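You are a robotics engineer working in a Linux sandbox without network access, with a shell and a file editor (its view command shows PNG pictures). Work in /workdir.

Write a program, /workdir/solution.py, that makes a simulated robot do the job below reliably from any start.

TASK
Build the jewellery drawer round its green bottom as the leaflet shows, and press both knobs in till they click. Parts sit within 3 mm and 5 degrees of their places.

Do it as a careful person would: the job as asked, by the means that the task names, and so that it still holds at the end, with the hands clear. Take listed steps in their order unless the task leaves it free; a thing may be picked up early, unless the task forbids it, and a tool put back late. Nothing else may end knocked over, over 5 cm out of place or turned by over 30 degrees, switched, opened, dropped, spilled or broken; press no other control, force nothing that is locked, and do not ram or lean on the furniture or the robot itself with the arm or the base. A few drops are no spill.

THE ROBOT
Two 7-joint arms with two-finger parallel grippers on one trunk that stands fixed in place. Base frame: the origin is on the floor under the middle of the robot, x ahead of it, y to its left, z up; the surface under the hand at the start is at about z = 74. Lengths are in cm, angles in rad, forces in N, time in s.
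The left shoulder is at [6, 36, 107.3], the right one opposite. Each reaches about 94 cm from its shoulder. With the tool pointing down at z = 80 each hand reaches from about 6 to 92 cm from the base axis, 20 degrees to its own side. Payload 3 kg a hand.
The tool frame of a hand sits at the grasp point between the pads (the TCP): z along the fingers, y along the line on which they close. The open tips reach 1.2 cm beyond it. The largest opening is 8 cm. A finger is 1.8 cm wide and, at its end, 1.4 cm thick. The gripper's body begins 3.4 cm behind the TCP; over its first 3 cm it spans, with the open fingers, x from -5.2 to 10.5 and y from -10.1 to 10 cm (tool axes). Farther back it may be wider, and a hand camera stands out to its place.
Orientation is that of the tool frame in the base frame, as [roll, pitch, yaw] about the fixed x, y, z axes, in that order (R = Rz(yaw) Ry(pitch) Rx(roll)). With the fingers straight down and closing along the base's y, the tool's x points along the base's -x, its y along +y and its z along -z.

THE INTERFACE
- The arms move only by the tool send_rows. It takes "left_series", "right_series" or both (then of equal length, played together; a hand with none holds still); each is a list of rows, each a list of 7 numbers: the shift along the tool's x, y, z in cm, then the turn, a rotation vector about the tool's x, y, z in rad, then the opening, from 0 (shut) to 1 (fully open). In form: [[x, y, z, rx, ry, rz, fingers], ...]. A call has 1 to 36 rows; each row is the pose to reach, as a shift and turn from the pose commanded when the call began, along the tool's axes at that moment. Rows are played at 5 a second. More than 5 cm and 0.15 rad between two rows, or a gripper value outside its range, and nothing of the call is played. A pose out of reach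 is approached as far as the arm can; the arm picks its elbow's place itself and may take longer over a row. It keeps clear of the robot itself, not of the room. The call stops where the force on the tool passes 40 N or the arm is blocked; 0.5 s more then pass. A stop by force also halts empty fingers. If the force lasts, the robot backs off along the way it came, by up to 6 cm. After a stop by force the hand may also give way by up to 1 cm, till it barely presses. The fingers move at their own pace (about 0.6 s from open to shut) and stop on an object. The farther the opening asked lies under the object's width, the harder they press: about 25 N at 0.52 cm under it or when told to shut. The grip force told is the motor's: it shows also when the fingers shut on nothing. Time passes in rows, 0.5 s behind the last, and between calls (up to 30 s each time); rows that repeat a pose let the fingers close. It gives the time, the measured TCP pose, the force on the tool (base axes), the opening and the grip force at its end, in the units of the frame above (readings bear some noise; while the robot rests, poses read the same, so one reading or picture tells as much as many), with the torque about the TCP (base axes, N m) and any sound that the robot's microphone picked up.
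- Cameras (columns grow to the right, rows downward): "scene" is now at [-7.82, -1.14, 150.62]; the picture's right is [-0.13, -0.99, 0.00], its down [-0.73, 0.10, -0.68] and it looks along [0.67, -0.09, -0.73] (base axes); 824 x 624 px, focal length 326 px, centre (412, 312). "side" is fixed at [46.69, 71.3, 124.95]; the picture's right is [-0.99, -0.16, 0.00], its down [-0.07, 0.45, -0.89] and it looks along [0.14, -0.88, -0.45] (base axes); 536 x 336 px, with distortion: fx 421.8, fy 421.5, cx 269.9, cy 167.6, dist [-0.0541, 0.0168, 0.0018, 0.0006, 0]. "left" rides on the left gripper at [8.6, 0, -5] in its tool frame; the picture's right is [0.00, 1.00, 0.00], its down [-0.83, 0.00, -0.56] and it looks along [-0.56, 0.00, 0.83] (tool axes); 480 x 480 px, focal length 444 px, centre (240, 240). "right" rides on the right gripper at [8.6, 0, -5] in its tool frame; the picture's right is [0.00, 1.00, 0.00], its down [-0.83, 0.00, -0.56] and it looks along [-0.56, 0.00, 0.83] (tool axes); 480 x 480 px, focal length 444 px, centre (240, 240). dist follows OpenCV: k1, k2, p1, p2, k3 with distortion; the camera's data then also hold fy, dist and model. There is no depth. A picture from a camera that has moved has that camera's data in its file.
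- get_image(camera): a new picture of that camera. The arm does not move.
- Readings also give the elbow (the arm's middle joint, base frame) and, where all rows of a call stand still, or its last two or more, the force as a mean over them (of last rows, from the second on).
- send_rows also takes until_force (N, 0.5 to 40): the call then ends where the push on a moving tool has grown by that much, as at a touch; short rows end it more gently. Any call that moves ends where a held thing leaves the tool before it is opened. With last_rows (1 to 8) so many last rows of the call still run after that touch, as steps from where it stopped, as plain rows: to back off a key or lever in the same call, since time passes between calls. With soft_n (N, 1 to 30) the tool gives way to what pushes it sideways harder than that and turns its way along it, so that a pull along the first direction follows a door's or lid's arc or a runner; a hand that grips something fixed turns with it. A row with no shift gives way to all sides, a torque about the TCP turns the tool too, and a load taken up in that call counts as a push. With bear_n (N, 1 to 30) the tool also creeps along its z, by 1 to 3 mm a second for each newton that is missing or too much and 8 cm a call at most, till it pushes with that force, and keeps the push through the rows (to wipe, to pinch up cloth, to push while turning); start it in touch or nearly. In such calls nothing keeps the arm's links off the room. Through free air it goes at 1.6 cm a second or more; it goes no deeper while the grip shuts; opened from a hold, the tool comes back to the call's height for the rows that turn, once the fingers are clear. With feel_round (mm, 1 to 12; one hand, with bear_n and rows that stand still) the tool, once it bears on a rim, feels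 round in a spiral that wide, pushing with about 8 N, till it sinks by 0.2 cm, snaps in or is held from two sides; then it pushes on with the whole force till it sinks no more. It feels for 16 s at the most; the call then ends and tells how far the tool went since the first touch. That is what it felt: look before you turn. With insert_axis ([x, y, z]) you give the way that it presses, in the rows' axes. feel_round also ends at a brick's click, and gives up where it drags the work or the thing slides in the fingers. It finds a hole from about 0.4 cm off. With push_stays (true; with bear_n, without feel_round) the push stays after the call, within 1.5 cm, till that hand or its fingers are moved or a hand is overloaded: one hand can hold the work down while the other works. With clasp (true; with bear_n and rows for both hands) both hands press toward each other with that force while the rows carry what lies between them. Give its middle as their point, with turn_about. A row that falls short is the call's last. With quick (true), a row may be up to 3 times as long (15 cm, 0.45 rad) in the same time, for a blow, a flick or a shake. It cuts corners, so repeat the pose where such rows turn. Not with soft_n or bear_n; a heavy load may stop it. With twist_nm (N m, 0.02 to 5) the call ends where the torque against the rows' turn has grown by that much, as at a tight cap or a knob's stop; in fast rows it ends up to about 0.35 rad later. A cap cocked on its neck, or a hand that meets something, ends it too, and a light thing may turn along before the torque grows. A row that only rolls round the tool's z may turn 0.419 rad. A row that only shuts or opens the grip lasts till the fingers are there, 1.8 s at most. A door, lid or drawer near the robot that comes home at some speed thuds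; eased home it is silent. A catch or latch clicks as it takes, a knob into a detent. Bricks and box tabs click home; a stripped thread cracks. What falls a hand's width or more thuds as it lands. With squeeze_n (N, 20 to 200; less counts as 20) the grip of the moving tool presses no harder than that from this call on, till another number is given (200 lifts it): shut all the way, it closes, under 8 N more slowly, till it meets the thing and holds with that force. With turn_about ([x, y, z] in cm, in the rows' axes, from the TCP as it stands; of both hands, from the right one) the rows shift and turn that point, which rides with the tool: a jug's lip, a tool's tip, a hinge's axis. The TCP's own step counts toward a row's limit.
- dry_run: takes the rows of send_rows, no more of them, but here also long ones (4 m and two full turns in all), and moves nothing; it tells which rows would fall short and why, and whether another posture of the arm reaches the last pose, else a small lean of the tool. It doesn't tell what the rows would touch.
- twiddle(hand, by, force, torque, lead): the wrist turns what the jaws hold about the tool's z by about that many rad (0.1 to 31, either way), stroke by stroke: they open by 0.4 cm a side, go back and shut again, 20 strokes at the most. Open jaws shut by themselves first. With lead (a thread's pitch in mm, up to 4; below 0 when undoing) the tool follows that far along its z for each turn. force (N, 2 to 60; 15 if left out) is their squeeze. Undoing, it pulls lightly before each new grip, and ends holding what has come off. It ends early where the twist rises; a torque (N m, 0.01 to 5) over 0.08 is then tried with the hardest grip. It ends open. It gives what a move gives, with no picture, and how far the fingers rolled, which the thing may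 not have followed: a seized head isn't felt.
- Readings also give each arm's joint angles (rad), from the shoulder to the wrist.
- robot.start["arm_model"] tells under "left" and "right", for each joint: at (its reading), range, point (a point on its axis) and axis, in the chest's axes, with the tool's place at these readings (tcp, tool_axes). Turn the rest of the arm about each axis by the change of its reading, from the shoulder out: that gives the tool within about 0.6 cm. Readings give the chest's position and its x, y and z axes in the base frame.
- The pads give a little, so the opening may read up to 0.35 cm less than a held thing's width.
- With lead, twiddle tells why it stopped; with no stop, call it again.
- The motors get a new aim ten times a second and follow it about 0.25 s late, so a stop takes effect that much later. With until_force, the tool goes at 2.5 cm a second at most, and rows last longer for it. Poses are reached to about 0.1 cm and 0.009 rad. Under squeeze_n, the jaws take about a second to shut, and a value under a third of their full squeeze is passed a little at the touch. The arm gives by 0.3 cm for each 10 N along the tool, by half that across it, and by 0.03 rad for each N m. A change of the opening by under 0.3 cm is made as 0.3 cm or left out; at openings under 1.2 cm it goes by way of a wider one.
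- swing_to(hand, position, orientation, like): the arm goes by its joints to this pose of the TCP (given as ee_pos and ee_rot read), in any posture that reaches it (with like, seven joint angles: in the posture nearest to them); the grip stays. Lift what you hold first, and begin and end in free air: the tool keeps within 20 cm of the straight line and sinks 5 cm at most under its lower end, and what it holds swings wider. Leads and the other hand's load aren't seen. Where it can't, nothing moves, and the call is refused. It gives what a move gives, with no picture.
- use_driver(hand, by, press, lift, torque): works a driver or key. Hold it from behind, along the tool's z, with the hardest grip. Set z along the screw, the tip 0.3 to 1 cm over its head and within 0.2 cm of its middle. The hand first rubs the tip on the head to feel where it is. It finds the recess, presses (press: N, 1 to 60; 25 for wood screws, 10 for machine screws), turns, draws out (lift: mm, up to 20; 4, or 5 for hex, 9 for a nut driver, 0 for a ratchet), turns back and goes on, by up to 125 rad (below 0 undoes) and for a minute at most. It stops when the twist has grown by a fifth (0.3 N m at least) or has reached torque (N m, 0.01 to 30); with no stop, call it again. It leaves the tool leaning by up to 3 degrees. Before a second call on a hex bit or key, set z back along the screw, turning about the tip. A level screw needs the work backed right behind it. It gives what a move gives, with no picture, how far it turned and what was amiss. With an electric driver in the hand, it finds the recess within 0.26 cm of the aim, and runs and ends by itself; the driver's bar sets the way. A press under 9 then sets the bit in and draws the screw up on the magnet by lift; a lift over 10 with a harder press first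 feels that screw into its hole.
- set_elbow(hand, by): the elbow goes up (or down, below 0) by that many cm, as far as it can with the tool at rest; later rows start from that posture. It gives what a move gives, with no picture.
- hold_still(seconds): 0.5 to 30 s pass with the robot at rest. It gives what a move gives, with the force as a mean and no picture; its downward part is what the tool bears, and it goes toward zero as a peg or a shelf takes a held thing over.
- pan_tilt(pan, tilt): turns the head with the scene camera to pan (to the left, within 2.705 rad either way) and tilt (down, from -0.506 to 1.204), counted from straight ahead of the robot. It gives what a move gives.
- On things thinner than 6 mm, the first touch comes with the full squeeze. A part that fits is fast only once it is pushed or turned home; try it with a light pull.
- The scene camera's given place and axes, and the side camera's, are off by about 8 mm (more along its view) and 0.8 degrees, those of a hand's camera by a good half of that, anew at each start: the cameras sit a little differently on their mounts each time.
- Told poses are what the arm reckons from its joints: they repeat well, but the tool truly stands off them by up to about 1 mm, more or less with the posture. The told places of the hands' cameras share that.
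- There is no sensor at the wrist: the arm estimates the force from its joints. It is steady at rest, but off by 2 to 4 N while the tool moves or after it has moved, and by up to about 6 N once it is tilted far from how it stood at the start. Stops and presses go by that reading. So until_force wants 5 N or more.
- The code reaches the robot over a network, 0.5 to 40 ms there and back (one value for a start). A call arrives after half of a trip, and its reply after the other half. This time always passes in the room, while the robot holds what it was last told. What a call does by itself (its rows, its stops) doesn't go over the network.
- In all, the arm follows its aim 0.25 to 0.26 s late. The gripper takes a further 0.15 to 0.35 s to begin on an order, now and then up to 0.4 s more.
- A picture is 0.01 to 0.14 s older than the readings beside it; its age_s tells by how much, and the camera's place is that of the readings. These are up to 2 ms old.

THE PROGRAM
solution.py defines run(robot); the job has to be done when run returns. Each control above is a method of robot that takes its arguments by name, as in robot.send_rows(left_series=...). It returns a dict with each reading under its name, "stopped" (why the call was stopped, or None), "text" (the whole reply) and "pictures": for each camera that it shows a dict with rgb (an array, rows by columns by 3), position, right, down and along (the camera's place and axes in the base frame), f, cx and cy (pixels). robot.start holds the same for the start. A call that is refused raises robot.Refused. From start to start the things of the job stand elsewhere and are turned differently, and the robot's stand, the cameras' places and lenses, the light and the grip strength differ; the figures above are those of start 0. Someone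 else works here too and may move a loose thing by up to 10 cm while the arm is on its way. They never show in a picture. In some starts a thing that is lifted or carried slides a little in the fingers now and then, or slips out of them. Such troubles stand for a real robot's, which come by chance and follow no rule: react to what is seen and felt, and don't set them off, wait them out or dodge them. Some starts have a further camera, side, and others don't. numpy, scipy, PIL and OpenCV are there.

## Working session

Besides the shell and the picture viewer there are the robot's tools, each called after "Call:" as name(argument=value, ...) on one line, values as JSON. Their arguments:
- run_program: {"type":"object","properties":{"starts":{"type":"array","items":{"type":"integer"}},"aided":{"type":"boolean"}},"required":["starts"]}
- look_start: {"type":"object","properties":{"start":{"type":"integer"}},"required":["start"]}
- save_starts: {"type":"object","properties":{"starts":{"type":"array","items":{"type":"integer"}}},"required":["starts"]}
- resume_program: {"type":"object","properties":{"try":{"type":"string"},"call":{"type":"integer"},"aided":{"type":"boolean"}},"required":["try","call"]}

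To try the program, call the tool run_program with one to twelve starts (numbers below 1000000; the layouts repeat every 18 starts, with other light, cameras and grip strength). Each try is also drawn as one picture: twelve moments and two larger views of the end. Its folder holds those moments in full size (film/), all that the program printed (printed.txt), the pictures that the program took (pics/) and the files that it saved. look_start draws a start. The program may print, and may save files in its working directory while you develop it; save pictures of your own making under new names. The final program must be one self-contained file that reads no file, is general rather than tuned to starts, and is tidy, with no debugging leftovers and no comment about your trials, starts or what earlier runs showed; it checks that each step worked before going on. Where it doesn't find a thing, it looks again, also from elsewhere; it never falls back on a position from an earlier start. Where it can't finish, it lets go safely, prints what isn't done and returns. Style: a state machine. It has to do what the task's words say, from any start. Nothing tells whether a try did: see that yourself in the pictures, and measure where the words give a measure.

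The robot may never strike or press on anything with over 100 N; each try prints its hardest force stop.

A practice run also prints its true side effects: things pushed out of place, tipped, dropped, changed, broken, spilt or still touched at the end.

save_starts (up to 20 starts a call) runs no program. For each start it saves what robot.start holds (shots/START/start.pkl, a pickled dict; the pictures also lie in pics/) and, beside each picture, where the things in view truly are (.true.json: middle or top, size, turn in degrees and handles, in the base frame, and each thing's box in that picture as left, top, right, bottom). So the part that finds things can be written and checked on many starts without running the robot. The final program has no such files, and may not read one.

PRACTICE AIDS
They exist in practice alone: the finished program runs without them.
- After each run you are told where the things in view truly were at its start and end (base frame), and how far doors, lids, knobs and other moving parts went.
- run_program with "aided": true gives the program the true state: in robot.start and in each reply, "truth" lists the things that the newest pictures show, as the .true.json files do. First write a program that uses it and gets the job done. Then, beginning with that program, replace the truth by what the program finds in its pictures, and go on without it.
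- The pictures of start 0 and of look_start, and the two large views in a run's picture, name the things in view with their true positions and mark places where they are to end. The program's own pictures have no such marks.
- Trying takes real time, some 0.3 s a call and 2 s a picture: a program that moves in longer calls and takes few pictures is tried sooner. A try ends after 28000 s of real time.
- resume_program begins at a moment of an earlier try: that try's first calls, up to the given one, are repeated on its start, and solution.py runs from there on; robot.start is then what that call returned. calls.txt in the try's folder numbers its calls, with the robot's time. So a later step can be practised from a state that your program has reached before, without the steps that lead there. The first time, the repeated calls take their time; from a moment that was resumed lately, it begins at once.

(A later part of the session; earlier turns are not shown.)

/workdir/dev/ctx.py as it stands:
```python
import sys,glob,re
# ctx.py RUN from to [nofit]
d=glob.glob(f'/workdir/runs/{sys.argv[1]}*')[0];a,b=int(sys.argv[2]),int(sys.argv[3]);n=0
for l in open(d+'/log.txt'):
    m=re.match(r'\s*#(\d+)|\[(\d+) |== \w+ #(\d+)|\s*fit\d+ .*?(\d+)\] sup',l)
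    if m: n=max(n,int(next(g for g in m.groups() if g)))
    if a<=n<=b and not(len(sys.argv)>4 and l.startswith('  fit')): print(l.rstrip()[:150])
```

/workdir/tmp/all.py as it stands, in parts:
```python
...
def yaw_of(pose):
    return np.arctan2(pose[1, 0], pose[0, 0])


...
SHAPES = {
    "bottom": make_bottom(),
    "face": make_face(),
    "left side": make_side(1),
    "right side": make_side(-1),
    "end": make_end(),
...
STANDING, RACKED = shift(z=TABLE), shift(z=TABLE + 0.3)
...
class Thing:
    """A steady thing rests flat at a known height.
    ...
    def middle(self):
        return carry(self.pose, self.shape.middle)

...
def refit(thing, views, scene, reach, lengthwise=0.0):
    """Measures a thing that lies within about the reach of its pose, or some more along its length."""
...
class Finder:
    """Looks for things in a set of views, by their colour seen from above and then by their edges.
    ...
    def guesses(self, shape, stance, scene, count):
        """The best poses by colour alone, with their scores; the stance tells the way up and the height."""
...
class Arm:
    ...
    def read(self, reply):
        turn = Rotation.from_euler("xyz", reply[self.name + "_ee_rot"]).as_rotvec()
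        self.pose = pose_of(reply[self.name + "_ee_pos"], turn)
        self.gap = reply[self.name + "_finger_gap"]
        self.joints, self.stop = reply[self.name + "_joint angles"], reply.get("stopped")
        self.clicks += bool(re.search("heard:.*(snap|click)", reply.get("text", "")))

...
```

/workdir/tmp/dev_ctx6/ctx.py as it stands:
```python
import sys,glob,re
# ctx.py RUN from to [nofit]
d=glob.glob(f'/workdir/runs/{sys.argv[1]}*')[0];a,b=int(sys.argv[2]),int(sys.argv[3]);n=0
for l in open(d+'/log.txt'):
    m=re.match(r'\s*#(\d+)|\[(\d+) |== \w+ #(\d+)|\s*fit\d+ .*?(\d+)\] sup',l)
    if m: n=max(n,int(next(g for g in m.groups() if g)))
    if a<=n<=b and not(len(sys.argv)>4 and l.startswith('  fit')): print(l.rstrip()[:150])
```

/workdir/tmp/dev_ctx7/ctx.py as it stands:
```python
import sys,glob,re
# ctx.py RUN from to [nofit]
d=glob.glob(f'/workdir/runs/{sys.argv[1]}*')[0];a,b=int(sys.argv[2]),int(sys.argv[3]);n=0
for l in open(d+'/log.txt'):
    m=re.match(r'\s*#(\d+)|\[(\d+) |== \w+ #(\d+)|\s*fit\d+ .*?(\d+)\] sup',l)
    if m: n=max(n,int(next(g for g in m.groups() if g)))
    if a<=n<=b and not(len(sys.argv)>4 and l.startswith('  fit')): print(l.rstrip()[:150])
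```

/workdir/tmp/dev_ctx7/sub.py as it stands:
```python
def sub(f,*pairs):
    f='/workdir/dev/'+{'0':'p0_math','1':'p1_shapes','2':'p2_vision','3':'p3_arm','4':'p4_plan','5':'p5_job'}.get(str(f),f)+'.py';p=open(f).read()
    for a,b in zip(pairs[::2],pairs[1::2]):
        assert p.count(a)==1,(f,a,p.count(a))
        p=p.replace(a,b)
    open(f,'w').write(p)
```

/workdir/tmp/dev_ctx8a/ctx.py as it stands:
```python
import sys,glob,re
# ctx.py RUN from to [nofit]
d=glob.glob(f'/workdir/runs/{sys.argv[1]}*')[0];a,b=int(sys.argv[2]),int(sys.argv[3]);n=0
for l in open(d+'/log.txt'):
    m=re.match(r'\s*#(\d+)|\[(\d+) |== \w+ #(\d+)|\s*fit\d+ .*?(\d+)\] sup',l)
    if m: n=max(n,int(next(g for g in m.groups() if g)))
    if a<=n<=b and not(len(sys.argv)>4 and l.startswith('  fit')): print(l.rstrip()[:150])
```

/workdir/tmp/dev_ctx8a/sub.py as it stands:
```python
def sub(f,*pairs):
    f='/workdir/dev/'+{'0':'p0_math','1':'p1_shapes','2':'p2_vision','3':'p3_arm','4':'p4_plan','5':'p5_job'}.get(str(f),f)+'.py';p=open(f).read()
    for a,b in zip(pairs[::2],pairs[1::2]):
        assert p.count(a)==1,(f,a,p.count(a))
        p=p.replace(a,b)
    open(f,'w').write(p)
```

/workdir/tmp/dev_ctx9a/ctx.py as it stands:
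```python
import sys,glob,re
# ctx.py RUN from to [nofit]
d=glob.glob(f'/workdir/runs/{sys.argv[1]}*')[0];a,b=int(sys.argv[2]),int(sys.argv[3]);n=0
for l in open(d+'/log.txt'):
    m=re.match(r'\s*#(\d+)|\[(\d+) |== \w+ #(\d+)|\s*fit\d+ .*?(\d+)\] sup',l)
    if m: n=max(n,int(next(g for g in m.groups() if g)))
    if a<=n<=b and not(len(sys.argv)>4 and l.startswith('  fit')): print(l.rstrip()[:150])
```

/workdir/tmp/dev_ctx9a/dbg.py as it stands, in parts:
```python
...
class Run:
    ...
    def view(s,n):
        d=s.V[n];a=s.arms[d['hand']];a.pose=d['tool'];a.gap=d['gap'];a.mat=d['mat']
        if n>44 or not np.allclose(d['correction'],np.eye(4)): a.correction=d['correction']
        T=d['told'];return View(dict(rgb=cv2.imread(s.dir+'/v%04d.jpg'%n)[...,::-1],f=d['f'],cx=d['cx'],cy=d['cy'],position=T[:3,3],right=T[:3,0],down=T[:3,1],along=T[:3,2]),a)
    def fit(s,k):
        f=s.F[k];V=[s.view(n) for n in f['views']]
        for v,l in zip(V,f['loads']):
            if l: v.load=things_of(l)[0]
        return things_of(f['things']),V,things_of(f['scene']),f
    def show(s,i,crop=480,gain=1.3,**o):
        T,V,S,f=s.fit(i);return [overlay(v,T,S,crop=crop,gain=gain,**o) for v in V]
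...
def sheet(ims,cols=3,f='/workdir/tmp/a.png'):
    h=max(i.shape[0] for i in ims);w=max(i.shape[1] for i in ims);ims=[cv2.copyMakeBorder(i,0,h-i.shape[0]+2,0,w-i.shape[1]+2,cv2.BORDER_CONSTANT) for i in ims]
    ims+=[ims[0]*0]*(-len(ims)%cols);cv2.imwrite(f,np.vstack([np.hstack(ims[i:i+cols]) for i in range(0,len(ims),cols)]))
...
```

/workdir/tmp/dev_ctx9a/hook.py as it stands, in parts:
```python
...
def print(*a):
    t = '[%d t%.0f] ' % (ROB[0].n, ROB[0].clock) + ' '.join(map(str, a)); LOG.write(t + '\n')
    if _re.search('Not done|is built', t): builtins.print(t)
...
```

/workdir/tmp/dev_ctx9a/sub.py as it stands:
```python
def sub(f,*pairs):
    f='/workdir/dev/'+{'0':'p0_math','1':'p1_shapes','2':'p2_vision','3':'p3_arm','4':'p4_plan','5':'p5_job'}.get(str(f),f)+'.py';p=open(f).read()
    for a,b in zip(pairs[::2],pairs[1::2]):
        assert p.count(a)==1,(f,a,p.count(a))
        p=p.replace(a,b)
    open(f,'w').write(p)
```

View /workdir/tmp/a.png

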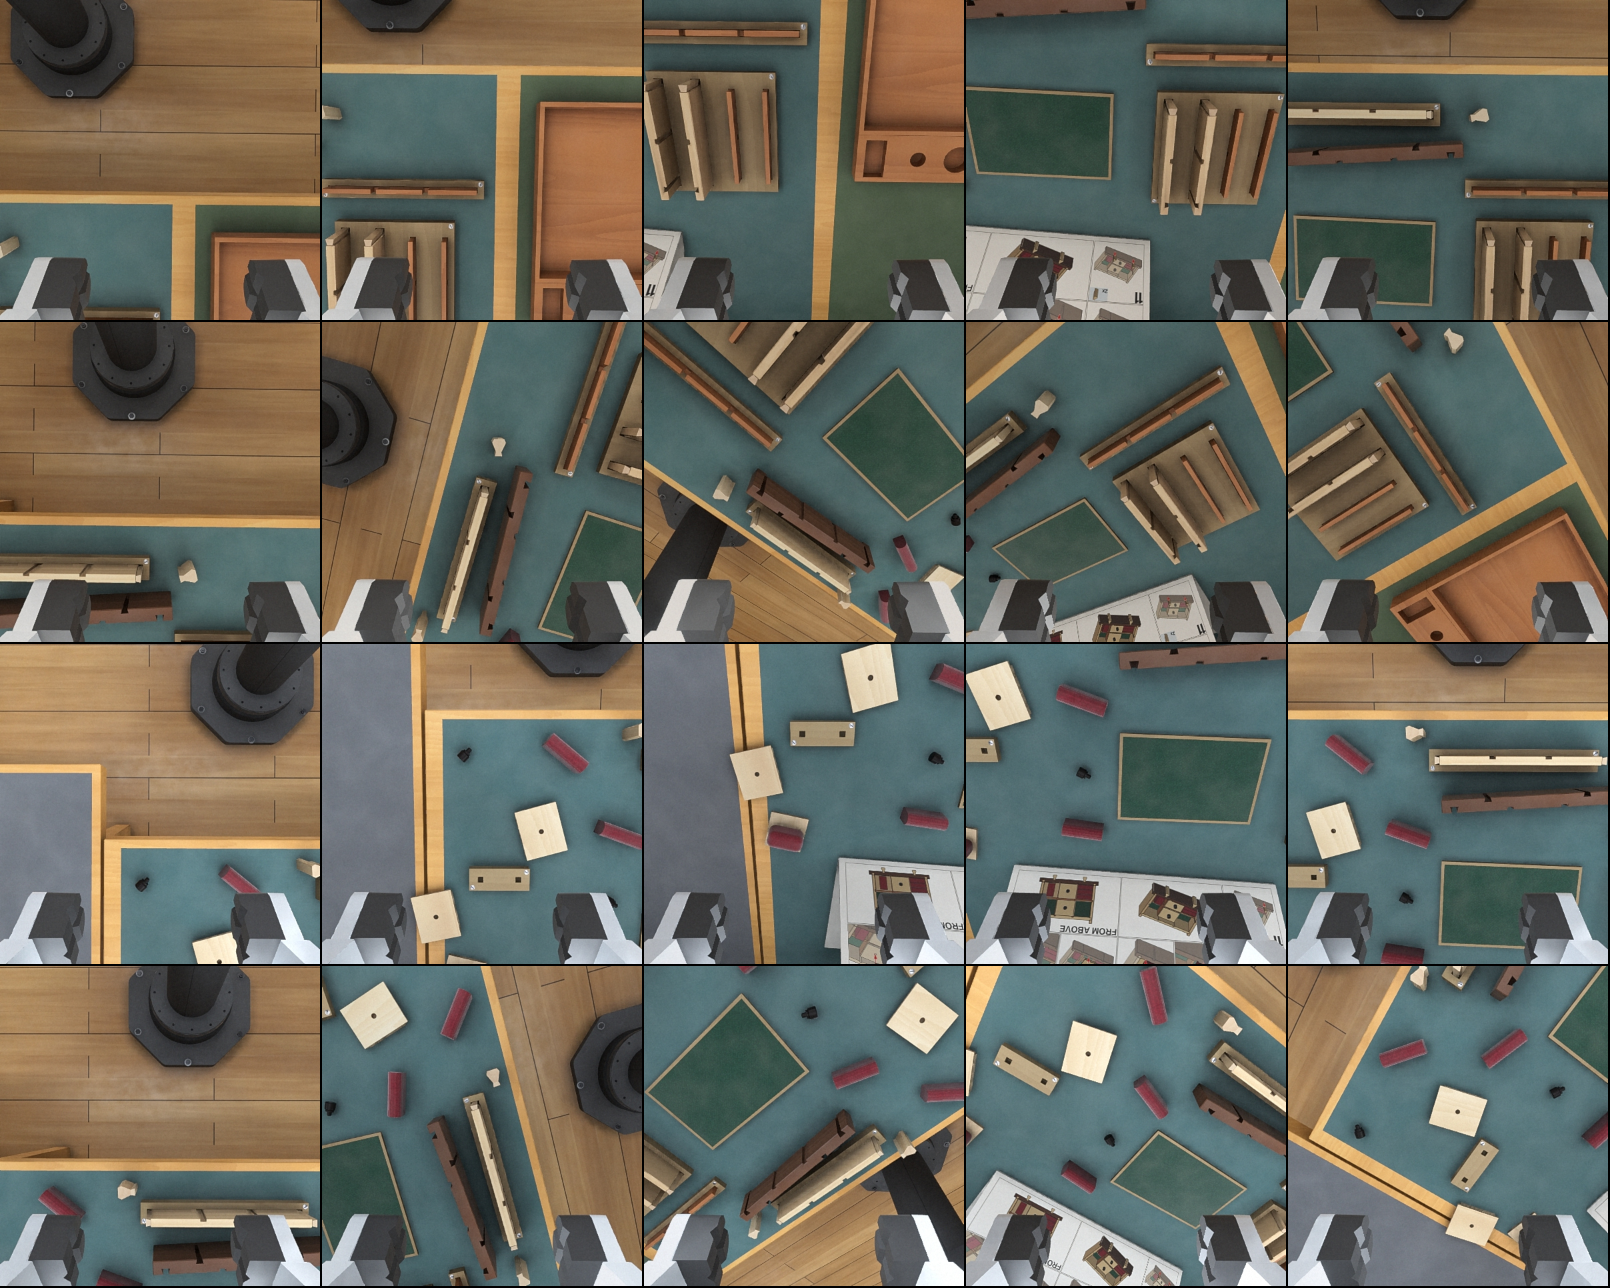

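```bash
cd /workdir && export OMP_NUM_THREADS=1 OPENBLAS_NUM_THREADS=1 && cat > tmp/q74.py <<'E'
exec(open('/workdir/dev/dbg.py').read())
import os
for d in sorted(glob.glob('/workdir/runs/02[56]_*')):
    if not os.path.exists(d+'/debug.pkl'): continue
    try: R=Run(os.path.basename(d))
    except Exception as e: continue
    ks=sorted(R.V)
    for a in R.arms.values(): a.correction=np.eye(4)
    views=[R.view(n) for n in ks[:20]]
    for n in ks[20:]:
        R.arms[R.V[n]['hand']].correction=R.V[n]['correction']
    F=Finder(views);out=[]
    G=F.guesses(SHAPES['leaflet'],STANDING,[],3)
    for reach in (0.2,0.65):
        res=[]
        for sc,p in G:
            th=Thing('leaflet',p);f=refit(th,views,[],reach,42.4/40)
            res.append((round(float(sc*f.support),2),round(float(f.support),2),th.pose[:2,3].round(1),round(float(yaw_of(th.pose)),3)))
        out.append(max(res,key=lambda r:r[0]))
    print(os.path.basename(d),*out,flush=True)
E
python3 tmp/q74.py
```

```text
025_start56 (0.15, 0.26, array([91.7, -6.4]), -1.727) (0.39, 0.68, array([92.6, -6.9]), -1.663)
025_start58 (0.43, 0.72, array([75.8,  6.6]), -1.622) (0.44, 0.73, array([75.8,  6.7]), -1.622)
025_start59 (0.38, 0.63, array([74. ,  3.7]), -1.539) (0.43, 0.71, array([74. ,  3.6]), -1.539)
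025_start61 (0.4, 0.66, array([75.6, -4.8]), -1.574) (0.4, 0.66, array([75.6, -4.8]), -1.574)
025_start63 (0.44, 0.67, array([71.2, -5.7]), -1.514) (0.44, 0.67, array([71.2, -5.7]), -1.514)
025_start64 (0.25, 0.46, array([82.1,  7.3]), -1.497) (0.39, 0.72, array([82.1,  7.2]), -1.483)
025_start65 (0.49, 0.79, array([81.5, -3.1]), -1.438) (0.46, 0.8, array([81.5, -3.1]), -1.438)
025_start66 (0.41, 0.71, array([81.4,  4.7]), -1.738) (0.42, 0.77, array([81.4,  4.8]), -1.738)
025_start67 (0.32, 0.59, array([75.6, -6.2]), -1.639) (0.38, 0.7, array([75.7, -6.6]), -1.637)
025_start68 (0.31, 0.52, array([76.1,  2.6]), -1.701) (0.4, 0.65, array([76.1,  2.4]), -1.693)
025_start70 (0.4, 0.6, array([78. , -4.9]), -1.614) (0.41, 0.61, array([78. , -4.5]), -1.615)
026_start69 (0.39, 0.59, array([ 81.1, -13.9]), -1.482) (0.46, 0.7, array([ 81.2, -13.9]), -1.477)
026_start71 (0.37, 0.66, array([80.2,  7.9]), -1.641) (0.39, 0.74, array([80.2,  7.8]), -1.64)
026_start72 (0.33, 0.51, array([86.5, -9.6]), -1.583) (0.5, 0.78, array([86.5, -9.6]), -1.595)
026_start73 (0.38, 0.71, array([79.5,  1. ]), -1.499) (0.39, 0.72, array([79.5,  1. ]), -1.499)
026_start74 (0.16, 0.31, array([91.5, -6.9]), -1.719) (0.41, 0.77, array([92.7, -6.9]), -1.66)
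026_start75 (0.31, 0.51, array([82.4, -8.1]), -1.602) (0.46, 0.76, array([82.6, -8.4]), -1.587)
026_start76 (0.36, 0.6, array([75.8,  6.6]), -1.624) (0.36, 0.6, array([75.8,  6.6]), -1.624)
026_start77 (0.4, 0.67, array([73.9,  3.6]), -1.54) (0.42, 0.7, array([73.9,  3.6]), -1.54)
026_start78 (0.41, 0.65, array([86.7, -7.6]), -1.401) (0.41, 0.65, array([86.8, -7.6]), -1.401)
026_start79 (0.32, 0.59, array([75.5, -4.7]), -1.573) (0.37, 0.67, array([75.5, -4.9]), -1.573)
026_start80 (0.28, 0.5, array([87.1, -3.4]), -1.517) (0.38, 0.7, array([87.3, -3.5]), -1.518)
026_start81 (0.29, 0.5, array([71.1, -5.7]), -1.504) (0.35, 0.71, array([71.1, -5.7]), -1.514)
```

```bash
cd /workdir && export OMP_NUM_THREADS=1 OPENBLAS_NUM_THREADS=1 && cat > tmp/e.py <<'E'
import sys; sys.path.insert(0,'/workdir/dev')
from sub import sub
sub(2,'''        fits.append(refit(thing, views, scene, 0.2 if steady else 0.3, shape.size.max() / 40))
''','''        reach = max(0.2 if steady else 0.3, shape.size.min() / 40)
        fits.append(refit(thing, views, scene, reach, shape.size.max() / 40))
''')
E
python3 tmp/e.py; python3 dev/ctx.py 026_start80 0 2000 nofit | grep -v "^  #" | grep -v "^== \(plan\|approach\|let_go\)" | cut -c1-170 | sed -n 1,90p
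```

```text
== survey #0
== pick #47 ('knob', 'left', None, 'lean 0.00', 'width 1.3 open 2.7', '')
== set_down #57
== slide_bottom #71
== check #94
== pick #101 ('face', 'left', 'face', 'lean 0.00', 'width 1.6 open 3.0', '')
== align #114
== lower #119
== check #125
  FLAW face: off [ 0.02  0.02 -0.  ] turned -0.003 support 0.71 free 0.72 rise 0.00 proud None
== pick #133 ('left side', 'left', 'left side', 'lean 0.00', 'width 1.0 open 2.4', '')
== align #145
== lower #148
== check #164
  FLAW face: off [ 0.02  0.02 -0.  ] turned -0.002 support 0.68 free 0.69 rise -0.02 proud None
  FLAW left side: off [ 0.01  0.03 -0.  ] turned 0.000 support 0.79 free 0.79 rise -0.04 proud None
== pick #172 ('right side', 'left', 'right side', 'lean 0.00', 'width 1.0 open 2.4', '')
== align #184
== lower #191
== check #207
  FLAW face: off [ 0.04  0.04 -0.  ] turned 0.000 support 0.70 free 0.71 rise -0.01 proud None
  FLAW left side: off [-0.    0.05 -0.  ] turned -0.001 support 0.79 free 0.79 rise -0.05 proud None
  FLAW right side: off [-0.01  0.03 -0.  ] turned -0.002 support 0.75 free 0.76 rise 0.01 proud None
== pick #215 ('end', 'right', 'end', 'lean 0.00', 'width 1.0 open 2.4', '')
== align #230
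== lower #237
[241 t332] the end has moved 0.20 cm in the fingers
== back_out #241
[241 t332] the end is caught 3.93 cm over its seat
== align #242
== lower #245
[251 t342] the end has moved 0.97 cm in the fingers
== back_out #251
[251 t342] the end is caught 3.36 cm over its seat
== align #252
== lower #259
[265 t356] the end has moved 0.67 cm in the fingers
== back_out #265
[265 t356] the end is caught 3.28 cm over its seat
== align #266
== lower #273
== back_out #279
[279 t370] the end is caught 3.78 cm over its seat
== align #280
== lower #287
[293 t383] the end has moved 0.60 cm in the fingers
== back_out #293
[293 t383] the end is caught 3.26 cm over its seat
== align #294
== lower #301
[303 t393] the end has moved 0.92 cm in the fingers
== back_out #303
[303 t393] the end is caught 4.34 cm over its seat
[304 t395] back_out: the end does not go in
== put_back #304
== set_down #304
== check #319
  FLAW face: off [ 0.02  0.05 -0.  ] turned -0.001 support 0.71 free 0.71 rise 0.07 proud None
  FLAW left side: off [-0.35 -0.01 -0.  ] turned 0.047 support 0.69 free 0.74 rise 0.02 proud None
  FLAW right side: off [ 0.15 -0.01 -0.  ] turned -0.021 support 0.75 free 0.76 rise -0.00 proud None
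[325 t420] the left side sits askew
== pick #326 ('end', 'left', 'end', 'lean 0.00', 'width 1.0 open 2.4', '')
== align #340
== lower #345
== check #361
  FLAW left side: off [-0.15 -0.03 -0.  ] turned 0.017 support 0.71 free 0.74 rise 0.00 proud None
  FLAW end: off [-0.01 -0.   -0.  ] turned 0.002 support 0.80 free 0.86 rise 0.06 proud None
== pick #369 ('long divider', 'left', 'long divider', 'lean 0.00', 'width 0.6 open 2.0', '')
== align #382
== lower #385
== check #399
  FLAW long divider: off [ 0.02  0.01 -0.  ] turned 0.002 support 0.80 free 0.80 rise 0.02 proud None
== pick #407 ('short divider', 'left', 'left divider', 'lean 0.00', 'width 0.6 open 2.0', '')
== align #419
== lower #426
== check #440
  FLAW left divider: off [-0.03  0.04 -0.  ] turned -0.001 support 0.76 free 0.77 rise 0.09 proud None
== pick #448 ('short divider', 'left', 'right divider', 'lean 0.00', 'width 0.6 open 2.0', '')
== align #460
== lower #463
== check #476
  FLAW right divider: off [ 0.03  0.07 -0.  ] turned -0.001 support 0.81 free 0.89 rise -0.10 proud None
== pick #484 ('roll', 'right', 'back roll', 'lean 0.00', 'width 1.8 open 3.2', '')
== align #498
== lower #505
== check #512
  FLAW back roll: off [-0.02 -0.01 -0.  ] turned -0.004 support 0.69 free 0.69 rise 0.04 proud None
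== pick #520 ('roll', 'right', 'middle roll', 'lean 0.00', 'width 1.8 open 3.2', '')
== align #533
== lower #540
```

```bash
cd /workdir && export OMP_NUM_THREADS=1 OPENBLAS_NUM_THREADS=1 && python3 dev/ctx.py 026_start71 820 875 | cut -c1-200
```

```text
  #821 t1041 l n5  p[47.5  32.28 90.12] F[ 1.  0. -1.] gap8.00
  fit1040 pull [820, 822] sup 0.75/0.70 n 278 [-0.05  0.01 -0.06] [-0. -0. -0.]
== plan #822
== pick #823 ('pull', 'right', 'right pull', 'lean 0.30', 'width 2.0 open 3.4', '')
  #824 t1043 l n9  p[ 51.94  50.03 106.  ] F[-0. -0. -2.] gap8.00
  #825 t1048 r n23  p[49.71 29.78 86.63] F[ 0. -0.  0.] gap7.96
  fit1041 pull [826] sup 0.97/0.95 n 67 [ 0.05  0.   -0.01] [-0.    -0.    -0.003]
  #827 t1051 r n8  p[48.57 30.93 81.08] F[-0. -0.  1.] gap3.39
  fit1042 pull [826, 828] sup 0.81/0.76 n 274 [ 0.   -0.01 -0.06] [-0.    -0.     0.004]
  #829 t1052 r n3  p[48.43 31.12 80.18] F[-0. -0.  1.] gap3.39
  #830 t1053 r n2  p[48.53 31.11 80.16] F[-1.  0.  1.] gap3.39
  #831 t1055 r n9 until=8 p[48.02 31.58 78.04] F[ 0. -1.  2.] gap3.39
  #832 t1057 r n6 squee=60 p[48.03 31.58 78.05] F[ 1. -1.  2.] gap1.91
  fit1043 pull [833] sup 0.73/0.68 n 174 [-0.05  0.01 -0.04] [-0.004  0.    -0.   ]
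  fit1044 pull [833] sup 0.75/0.69 n 174 [-0.01  0.01 -0.02] [-0.006 -0.003 -0.   ]
  fit1045 pull [833] sup 0.75/0.70 n 177 [ 0. -0. -0.] [-0.001  0.001 -0.   ]
  #834 t1058 r n4  p[48.01 31.61 79.21] F[ 0. -0. -1.] gap1.91
== approach #834
  #835 t1060 r n4  p[48.   31.62 84.38] F[ 0. -0. -2.] gap1.91
  #836 t1065 r n24  p[58.58 -3.38 87.77] F[ 2. -0. -1.] gap1.91
  fit1046 pull [837] sup 0.89/0.80 n 179 [ 0.01 -0.01  0.01] [-0.001 -0.001 -0.   ]
  fit1047 17 [837] sup 0.54/0.49 n 852 [ 0.   -0.05 -0.13] [ 0.     0.    -0.001]
== align #837
  #838 t1067 r n8  p[58.58 -3.45 83.68] F[ 2. -0.  1.] gap1.91
  fit1048 pull [839] sup 0.88/0.79 n 179 [-0.01 -0.    0.02] [-0.001 -0.001 -0.   ]
  fit1049 17 [837, 839] sup 0.52/0.45 n 1389 [-0.01  0.01 -0.15] [-0.  0.  0.]
  #840 t1068 r n2  p[58.58 -3.44 83.14] F[1. 0. 1.] gap1.91
  #841 t1069 r n2  p[58.69 -3.45 83.1 ] F[1. 0. 1.] gap1.91
== lower #841
  #842 t1071 r n6 until=7 p[58.64 -3.47 82.29] F[ 2. -0.  2.] gap1.91
  #843 t1073 r n6 until=7 p[58.71 -3.51 81.47] F[1. 0. 1.] gap1.91
  #844 t1074 r n6 until=7 p[58.76 -3.51 80.65] F[0. 0. 0.] gap1.91
  #845 t1076 r n6 until=7 p[58.77 -3.45 80.46] F[ 0.  1. -0.] gap1.91 stopped in row 3: the force on the tool passed its limit at 40 N (the readings a
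  fit1050 pull [846] sup 0.79/0.73 n 157 [-0.01 -0.01  0.01] [-0.    -0.001 -0.   ]
== let_go #846
  #847 t1078 r n6  p[58.82 -3.44 80.47] F[-0.  1. -0.] gap2.42
  #848 t1079 r n5  p[58.78 -3.5  82.97] F[-0.  1. -1.] gap2.42
== press_home #848
  #849 t1082 r n6 squee=20 p[58.78 -3.5  82.96] F[-0.  1. -1.] gap0.00
  #850 t1083 r n1  p[58.77 -3.51 83.81] F[-0.  0.  0.] gap0.00
  #851 t1084 r n5  p[58.97 -3.83 85.05] F[ 0. -0. -0.] gap0.00
  #852 t1090 r n28 until=6 p[58.91 -3.82 80.23] F[2. 1. 1.] gap0.00 stopped in row 27: TOUCH
  #853 t1093 r n26 until=20 p[58.94 -3.84 80.23] F[2. 1. 1.] gap0.00 stopped in row 12: TOUCH
  #854 t1094 r n4  p[58.87 -3.87 82.22] F[ 1.  1. -1.] gap0.00
== check #854
  #857 t1095 r n2  p[58.92 -3.89 83.79] F[ 0.  1. -1.] gap0.00
  #858 t1098 r n9  p[63.81  5.83 94.44] F[-0.  0. -0.] gap7.96
  #860 t1099 r n6  p[69.01 -0.54 94.09] F[-1.  1. -1.] gap7.96
  fit1051 18 [859, 861] sup 0.66/0.63 n 4310 [ 0.03 -0.01 -0.08] [-0.     0.     0.001]
  fit1052 face [859, 861] sup 0.72/0.61 n 512 [ 0.03  0.02 -0.03] [0.    0.    0.002]
  fit1053 left side [859, 861] sup 0.75/0.63 n 384 [-0.02  0.02 -0.03] [-0.     0.    -0.001]
  fit1054 right side [859, 861] sup 0.77/0.66 n 402 [ 0.04 -0.05 -0.02] [-0.     0.    -0.009]
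  fit1055 end [859, 861] sup 0.86/0.81 n 379 [ 0.    0.03 -0.02] [-0.  0. -0.]
  fit1056 roll [859, 861] sup 0.78/0.52 n 171 [-0.04 -0.   -0.  ] [-0.     0.     0.002]
  fit1057 roll [859, 861] sup 0.63/0.50 n 147 [-0.02 -0.   -0.  ] [-0.     0.     0.002]
  fit1058 roll [859, 861] sup 0.62/0.57 n 127 [-0.01  0.02  0.  ] [ 0.  0. -0.]
  fit1059 pillow [859, 861] sup 0.62/0.60 n 355 [-0.02 -0.04 -0.01] [-0.     0.    -0.008]
  fit1060 cover [859, 861] sup 0.69/0.64 n 375 [-0.04  0.04 -0.01] [-0.    -0.     0.006]
  fit1061 cover [859, 861] sup 0.71/0.67 n 297 [-0.01  0.03 -0.01] [-0.     0.     0.002]
  fit1062 knob [859, 861] sup 0.74/0.71 n 156 [ 0.03 -0.02 -0.02] [-0.     0.     0.004]
  fit1063 knob [859, 861] sup 0.77/0.75 n 167 [ 0.01 -0.   -0.01] [-0.     0.     0.002]
  fit1064 pull [859, 861] sup 0.76/0.70 n 198 [-0.    0.01 -0.03] [ 0.    -0.     0.002]
  fit1065 pull [859, 861] sup 0.87/0.85 n 162 [-0.08  0.01 -0.  ] [-0.    -0.     0.008]
  fit1066 pull [859, 861] sup 0.88/0.85 n 163 [ 0.02  0.01 -0.02] [ 0.003 -0.018  0.005]
  fit1067 pull [859, 861] sup 0.88/0.87 n 164 [ 0.    0.   -0.01] [ 0.    -0.004  0.002]
  fit1068 pull [859, 861] sup 0.88/0.83 n 163 [ 0. -0.  0.] [-0.    -0.001  0.   ]
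  fit1069 pull [859, 861] sup 0.88/0.86 n 163 [ 0. -0. -0.] [-0. -0. -0.]
  FLAW right pull: off [-0.03 -0.07 -0.  ] turned 0.008 support 0.87 free 0.88 rise 0.00 proud 0.029992665412976294
== plan #861
== finish #861
  #862 t1101 r n2  p[69.01 -0.54 94.08] F[-1.  1. -1.] gap7.96
  #863 t1102 l n2  p[ 51.94  49.99 106.01] F[-0. -0. -1.] gap8.00
  #864 t1107 r n21  p[ 51.92 -50.01 106.07] F[ 0.  0. -0.] gap7.96
  #865 t1108 r n3  p[ 51.93 -50.01 106.07] F[ 0.  0. -0.] gap7.96
  #866 t1109 l n3  p[ 51.93  50.   106.01] F[-0. -1. -1.] gap8.00
[866 t1109] The drawer is built and both knobs have clicked.
[866 t1109] calls 866 cpu 70
```

```bash
cd /workdir && export OMP_NUM_THREADS=1 OPENBLAS_NUM_THREADS=1 && python3 dev/ctx.py 026_start80 214 268 | cut -c1-200 | grep -v "fit.* end \[2[0-9][0-9]\] sup 0.[0-4]" | awk '/^  fit/{n++; if(n>6) next} !/^  fit/{n=0} {print}' | head -120
```

```text
  fit74 4 [212, 214] sup 0.78/0.77 n 2422 [ 0.01 -0.01 -0.12] [0.    0.    0.003]
  fit75 bottom [212, 214] sup 0.94/0.87 n 699 [-0.02 -0.    0.  ] [-0.    -0.    -0.002]
  fit76 face [212, 214] sup 0.70/0.63 n 639 [ 0.   -0.01 -0.  ] [0. 0. 0.]
  fit77 face [212, 214] sup 0.70/0.62 n 640 [-0.    0.   -0.02] [ 0.001  0.001 -0.   ]
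  fit78 face [212, 214] sup 0.71/0.66 n 639 [ 0.  0. -0.] [-0. -0.  0.]
  fit79 face [212, 214] sup 0.71/0.61 n 639 [0. 0. 0.] [-0.  0.  0.]
  FLAW face: off [ 0.04  0.04 -0.  ] turned 0.000 support 0.70 free 0.71 rise -0.01 proud None
  fit81 left side [212, 214] sup 0.79/0.74 n 537 [ 0.02  0.   -0.  ] [ 0.     0.    -0.001]
  fit82 left side [212, 214] sup 0.80/0.74 n 534 [ 0.02  0.02 -0.07] [ 0.002 -0.003 -0.001]
  fit83 left side [212, 214] sup 0.79/0.78 n 507 [ 0.    0.01 -0.01] [ 0.002 -0.001 -0.   ]
  fit84 left side [212, 214] sup 0.79/0.74 n 477 [-0.    0.    0.01] [ 0.002  0.    -0.   ]
  fit85 left side [212, 214] sup 0.79/0.74 n 496 [ 0. -0. -0.] [-0.001 -0.     0.   ]
  FLAW left side: off [-0.    0.05 -0.  ] turned -0.001 support 0.79 free 0.79 rise -0.05 proud None
  fit86 right side [212, 214] sup 0.75/0.70 n 549 [ 0.04  0.   -0.  ] [ 0.     0.    -0.001]
  fit87 right side [212, 214] sup 0.76/0.70 n 557 [ 0.   -0.   -0.03] [ 0.006  0.005 -0.002]
  fit88 right side [212, 214] sup 0.76/0.77 n 556 [ 0. -0. -0.] [0. 0. 0.]
  fit89 right side [212, 214] sup 0.76/0.69 n 557 [-0.  0.  0.] [-0. -0.  0.]
  fit90 right side [212, 214] sup 0.76/0.70 n 556 [ 0. -0. -0.] [ 0.  0. -0.]
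  FLAW right side: off [-0.01  0.03 -0.  ] turned -0.002 support 0.75 free 0.76 rise 0.01 proud None
== plan #214
== pick #215 ('end', 'right', 'end', 'lean 0.00', 'width 1.0 open 2.4', '')
  #216 t302 l n16  p[ 51.98  50.02 105.82] F[ 2. -1.  1.] gap8.01
  #217 t306 r n16  p[51.37 -1.93 87.76] F[-0.  1.  0.] gap8.01
  fit91 end [218] sup 0.89/0.86 n 144 [ 0.   -0.01 -0.11] [-0.     0.    -0.001]
  #219 t308 r n8  p[51.41 -1.97 81.98] F[-0.  0.  1.] gap2.38
  fit92 end [218, 220] sup 0.76/0.73 n 242 [-0.02  0.01 -0.13] [ 0.    -0.    -0.002]
  #221 t309 r n3  p[51.34 -1.98 80.98] F[1. 1. 1.] gap2.38
  #222 t310 r n2  p[51.35 -1.98 81.  ] F[0. 1. 1.] gap2.38
  #223 t311 r n2  p[51.23 -1.96 80.99] F[0. 1. 2.] gap2.38
  #224 t313 r n9 until=8 p[51.26 -1.98 78.76] F[-0.  0.  1.] gap2.38
  #225 t315 r n6 squee=60 p[51.25 -1.97 78.76] F[-1.  0.  1.] gap0.97
  fit93 end [226] sup 0.84/0.56 n 64 [-0.06 -0.22  0.03] [-0.001  0.     0.   ]
  fit94 end [226] sup 0.87/0.57 n 56 [-0.01 -0.08  0.06] [-0.003  0.     0.   ]
  fit95 end [226] sup 0.88/0.57 n 54 [-0.   -0.04  0.02] [-0.002 -0.     0.   ]
  #227 t316 r n4  p[51.21 -2.02 79.94] F[ 0. -0. -0.] gap0.97
== approach #227
  #228 t318 r n4  p[51.23 -2.03 85.32] F[ 0.  1. -0.] gap0.97
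  #229 t320 r n10  p[73.53 -1.33 88.55] F[ 0.  0. -1.] gap0.97
  fit96 end [230] sup 0.65/0.56 n 107 [-0.    0.    0.01] [-0.002 -0.002 -0.003]
  fit97 end [230] sup 0.65/0.58 n 105 [-0.01 -0.01  0.02] [-0.003 -0.    -0.004]
  fit98 end [230] sup 0.65/0.60 n 110 [-0.01 -0.05 -0.03] [-0.019  0.001 -0.005]
  fit104 end [230] sup 0.66/0.57 n 107 [-0.01 -0.14  0.04] [-0.099  0.001 -0.002]
  fit105 end [230] sup 0.65/0.58 n 105 [-0.01 -0.01 -0.  ] [-0.009 -0.    -0.004]
  fit106 end [230] sup 0.65/0.59 n 109 [-0.    0.11 -0.07] [ 0.082 -0.004 -0.004]
== align #230
  #231 t323 r n8  p[73.53 -1.3  84.45] F[-0.  1. -1.] gap0.97
  fit133 end [232] sup 0.53/0.56 n 106 [-0.01 -0.    0.02] [-0.002  0.005 -0.002]
  fit134 end [232] sup 0.58/0.59 n 105 [-0.04 -0.16  0.15] [-0.001  0.006 -0.001]
  fit135 end [232] sup 0.59/0.59 n 105 [-0.05 -0.24  0.17] [-0.006  0.005 -0.002]
  fit142 end [232] sup 0.55/0.56 n 105 [-0.02 -0.05  0.01] [-0.013  0.006 -0.002]
  fit143 end [232] sup 0.53/0.54 n 109 [-0.02  0.08 -0.06] [ 0.078  0.003 -0.003]
  fit146 end [232] sup 0.52/0.01 n 81 [ 0.01 -0.01  0.01] [-0.007 -0.001 -0.005]
  #233 t325 r n2  p[73.54 -1.3  83.95] F[-0.  1. -1.] gap0.97
  #234 t326 r n2  p[73.53 -1.21 83.93] F[ 0.  0. -1.] gap0.97
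  #235 t327 r n2  p[73.54 -1.22 83.95] F[ 0.  0. -2.] gap0.97
  #236 t328 r n2  p[73.54 -1.22 83.92] F[ 0.  0. -1.] gap0.97
  #237 t328 r n2  p[73.52 -1.12 84.01] F[ 0.  0. -1.] gap0.97
== lower #237
  #238 t330 r n6 until=7 p[73.44 -1.19 83.18] F[-1. -1.  2.] gap0.97
  fit170 end [239] sup 0.75/0.57 n 105 [ 0.01 -0.    0.02] [-0.002  0.004 -0.   ]
  fit171 end [239] sup 0.86/0.59 n 54 [ 0.01 -0.06  0.08] [-0.001  0.    -0.   ]
  fit172 end [239] sup 0.86/0.59 n 54 [ 0.01 -0.09  0.08] [-0.003  0.    -0.   ]
  fit179 end [239] sup 0.85/0.58 n 54 [ 0.01 -0.03  0.01] [-0.009  0.001 -0.   ]
  fit180 end [239] sup 0.85/0.57 n 56 [ 0.02  0.1  -0.06] [ 0.082 -0.002 -0.001]
  #240 t332 r n6 until=7 p[73.54 -1.18 82.4 ] F[-1.  1.  3.] gap0.97
  fit186 end [241] sup 0.78/0.18 n 58 [-0.02 -0.   -0.02] [ 0.002 -0.    -0.004]
  fit187 end [241] sup 0.76/0.57 n 107 [-0.03 -0.07 -0.02] [ 0.005  0.005 -0.003]
  fit188 end [241] sup 0.75/0.57 n 107 [-0.04 -0.07  0.06] [ 0.022  0.004 -0.002]
  fit194 end [241] sup 0.75/0.57 n 107 [-0.03 -0.12  0.04] [-0.074  0.008 -0.001]
  fit195 end [241] sup 0.75/0.56 n 107 [-0.03  0.01 -0.01] [ 0.018  0.005 -0.002]
  fit196 end [241] sup 0.67/0.24 n 109 [-0.03  0.14 -0.06] [ 0.091  0.001 -0.004]
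[241 t332] the end has moved 0.20 cm in the fingers
== back_out #241
[241 t332] the end is caught 3.93 cm over its seat
  #242 t334 r n5  p[73.49 -1.19 84.06] F[ 0.  0. -2.] gap0.97
== align #242
  #243 t335 r n3  p[73.55 -1.13 84.49] F[ 0.  1. -1.] gap0.97
  fit202 end [244] sup 0.69/0.41 n 105 [-0.02 -0.02 -0.  ] [ 0.001  0.006 -0.001]
  fit203 end [244] sup 0.71/0.57 n 107 [-0.02 -0.12  0.06] [ 0.002  0.005 -0.002]
  fit204 end [244] sup 0.71/0.57 n 106 [-0.03 -0.18  0.12] [ 0.005  0.004 -0.002]
  fit210 end [244] sup 0.70/0.55 n 106 [-0.02 -0.15  0.05] [-0.088  0.008 -0.001]
  fit211 end [244] sup 0.69/0.52 n 107 [-0.02 -0.02  0.  ] [ 0.003  0.005 -0.001]
  fit212 end [244] sup 0.64/0.23 n 106 [-0.02  0.1  -0.04] [ 0.073  0.001 -0.003]
  #245 t336 r n2  p[73.55 -1.15 83.95] F[ 0.  1. -0.] gap0.97
== lower #245
  #246 t338 r n6 until=7 p[73.49 -1.18 83.13] F[-1. -0. -1.] gap0.97
  fit239 end [247] sup 0.85/0.55 n 65 [ 0.02 -0.01 -0.  ] [ 0.001  0.001 -0.001]
  #248 t340 r n6 until=7 p[73.53 -1.16 82.51] F[-2. -1.  3.] gap0.97
  fit240 end [249] sup 0.82/0.45 n 60 [ 0.01 -0.01 -0.  ] [ 0.001  0.    -0.002]
  #250 t342 r n6 until=7 p[73.56 -1.25 81.67] F[-0. -1.  4.] gap0.97
  fit241 end [251] sup 0.54/0.18 n 54 [ 0.    0.   -0.01] [ 0.001  0.    -0.001]
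  fit242 end [251] sup 0.71/0.43 n 60 [ 0.01 -0.11 -0.19] [ 0.01   0.    -0.003]
  fit243 end [251] sup 0.82/0.57 n 58 [ 0.   -0.04  0.13] [ 0.082 -0.002 -0.001]
  fit249 end [251] sup 0.77/0.54 n 59 [ 0.01 -0.06  0.03] [-0.026  0.001 -0.002]
  fit250 end [251] sup 0.77/0.52 n 59 [ 0.02  0.06 -0.03] [ 0.064 -0.001 -0.001]
[251 t342] the end has moved 0.97 cm in the fingers
== back_out #251
[251 t342] the end is caught 3.36 cm over its seat
  #252 t344 r n6  p[73.54 -1.21 83.75] F[ 1.  2. -1.] gap0.97
== align #252
  #253 t345 r n4  p[73.55 -1.1  84.26] F[-0.  0. -1.] gap0.97
  fit257 end [254] sup 0.82/0.53 n 66 [ 0.01  0.01 -0.01] [ 0.002 -0.001 -0.001]
  fit258 end [254] sup 0.85/0.57 n 64 [ 0.02  0.09 -0.09] [ 0.002 -0.    -0.001]
  fit259 end [254] sup 0.85/0.56 n 64 [ 0.02  0.13 -0.09] [ 0.01 -0.   -0.  ]
  fit264 end [254] sup 0.51/0.13 n 107 [ 0.02 -0.04  0.02] [-0.031  0.002 -0.001]
  fit265 end [254] sup 0.83/0.39 n 64 [ 0.01 -0.07  0.06] [-0.078  0.002 -0.   ]
  fit266 end [254] sup 0.84/0.49 n 66 [ 0.01  0.04 -0.01] [ 0.011 -0.001 -0.001]
  #255 t346 r n2  p[73.55 -1.09 83.74] F[ 1.  0. -0.] gap0.97
  #256 t347 r n2  p[73.55 -1.1  83.75] F[ 1.  0. -0.] gap0.97
  #257 t348 r n2  p[73.47 -1.09 83.73] F[ 1. -0. -1.] gap0.97
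  #258 t349 r n2  p[73.46 -1.09 83.72] F[ 1. -0. -1.] gap0.97
  #259 t350 r n2  p[73.54 -1.08 83.74] F[ 1. -0. -1.] gap0.97
== lower #259
  #260 t352 r n6 until=7 p[73.52 -1.09 82.94] F[ 0.  1. -1.] gap0.97
  fit295 end [261] sup 0.62/0.53 n 105 [ 0.01  0.01 -0.02] [ 0.001 -0.002 -0.005]
  fit296 end [261] sup 0.69/0.62 n 107 [ 0.02  0.15 -0.16] [ 0.001 -0.    -0.003]
  fit297 end [261] sup 0.69/0.64 n 107 [ 0.02  0.21 -0.18] [ 0.008  0.    -0.002]
  fit303 end [261] sup 0.63/0.34 n 105 [ 0.01 -0.05  0.05] [-0.074  0.001 -0.003]
  fit304 end [261] sup 0.63/0.19 n 105 [ 0.02  0.04 -0.04] [ 0.034 -0.001 -0.002]
  fit305 end [261] sup 0.62/0.54 n 106 [ 0.02  0.14 -0.1 ] [ 0.1   -0.004 -0.004]
```

```bash
cd /workdir && export OMP_NUM_THREADS=1 OPENBLAS_NUM_THREADS=1 && cat > tmp/q80.py <<'E'
exec(open('/workdir/dev/dbg.py').read())
R=Run('026_start80')
print(R.V[226].keys())
def tr(n,name):
    return [t for t in R.V[n]['truth'] or [] if name in str(t)]
for k in (91,92,93,94,95,96,133,170,186,239,240,241):
    T,V,S,f=R.fit(k);n=f['views'][-1]
    print(k,n,T[0].middle.round(2),round(yaw_of(T[0].pose),3),tr(n,'drawer end'),tr(n,'left side'))
ims=R.show(92,crop=480)+R.show(93,crop=480)+R.show(96,crop=480)+R.show(133,crop=480)+R.show(170,crop=480)
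sheet(ims,3)
E
python3 tmp/q80.py | cut -c1-420
```

```text
dict_keys(['tool', 'told', 'gap', 'hand', 'f', 'cx', 'cy', 'truth', 'correction', 'mat', 'state'])
91 218 [51.23 -2.03 76.69] -1.571 [{'name': 'drawer end', 'centre': [51.2, -2.0, 76.8], 'size': [19.6, 1.0, 5.0], 'yaw': -90.0, 'tilt': 0, 'foot_top_z': [74.3, 79.3]}] []
92 220 [51.21 -2.02 76.67] -1.573 [{'name': 'drawer end', 'centre': [51.2, -2.0, 76.8], 'size': [19.6, 1.0, 5.0], 'yaw': -90.0, 'tilt': 0, 'foot_top_z': [74.3, 79.3]}] []
93 226 [51.19 -2.24 76.83] -1.58 [{'name': 'drawer end', 'centre': [51.2, -2.0, 76.8], 'size': [19.6, 1.0, 5.0], 'yaw': -90.0, 'tilt': 0, 'foot_top_z': [74.3, 79.3]}] []
94 226 [51.18 -2.32 76.86] -1.58 [{'name': 'drawer end', 'centre': [51.2, -2.0, 76.8], 'size': [19.6, 1.0, 5.0], 'yaw': -90.0, 'tilt': 0, 'foot_top_z': [74.3, 79.3]}] []
95 226 [51.18 -2.37 76.88] -1.58 [{'name': 'drawer end', 'centre': [51.2, -2.0, 76.8], 'size': [19.6, 1.0, 5.0], 'yaw': -90.0, 'tilt': 0, 'foot_top_z': [74.3, 79.3]}] []
96 230 [73.45 -1.72 86.68] -1.609 [{'name': 'drawer end', 'centre': [73.5, -1.3, 86.6], 'size': [19.6, 1.0, 5.0], 'yaw': -92.0, 'tilt': 0, 'foot_top_z': [84.1, 89.2]}] []
133 232 [73.44 -1.69 82.59] -1.608 [{'name': 'drawer end', 'centre': [73.5, -1.3, 82.5], 'size': [19.6, 1.0, 5.0], 'yaw': -92.0, 'tilt': 0, 'foot_top_z': [80.0, 85.1]}] []
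170 239 [73.37 -1.58 81.32] -1.601 [{'name': 'drawer end', 'centre': [73.4, -1.2, 81.3], 'size': [19.6, 1.0, 5.0], 'yaw': -92.0, 'tilt': 1, 'foot_top_z': [78.7, 83.8]}] []
186 241 [73.44 -1.57 80.51] -1.604 [{'name': 'drawer end', 'centre': [73.6, -1.1, 80.5], 'size': [19.6, 1.0, 5.0], 'yaw': -92.0, 'tilt': 3, 'foot_top_z': [77.5, 83.5]}] []
239 247 [73.41 -1.62 81.25] -1.604 [{'name': 'drawer end', 'centre': [73.5, -1.1, 81.2], 'size': [19.6, 1.0, 5.0], 'yaw': -92.0, 'tilt': 2, 'foot_top_z': [78.4, 84.0]}] []
240 249 [73.43 -1.58 80.63] -1.6 [{'name': 'drawer end', 'centre': [73.5, -1.1, 80.6], 'size': [19.6, 1.0, 5.0], 'yaw': -92.0, 'tilt': 2, 'foot_top_z': [77.7, 83.5]}] []
241 251 [73.46 -1.66 79.79] -1.603 [{'name': 'drawer end', 'centre': [73.6, -1.1, 79.8], 'size': [19.6, 1.0, 5.0], 'yaw': -92.0, 'tilt': 7, 'foot_top_z': [76.1, 83.5]}] []
```

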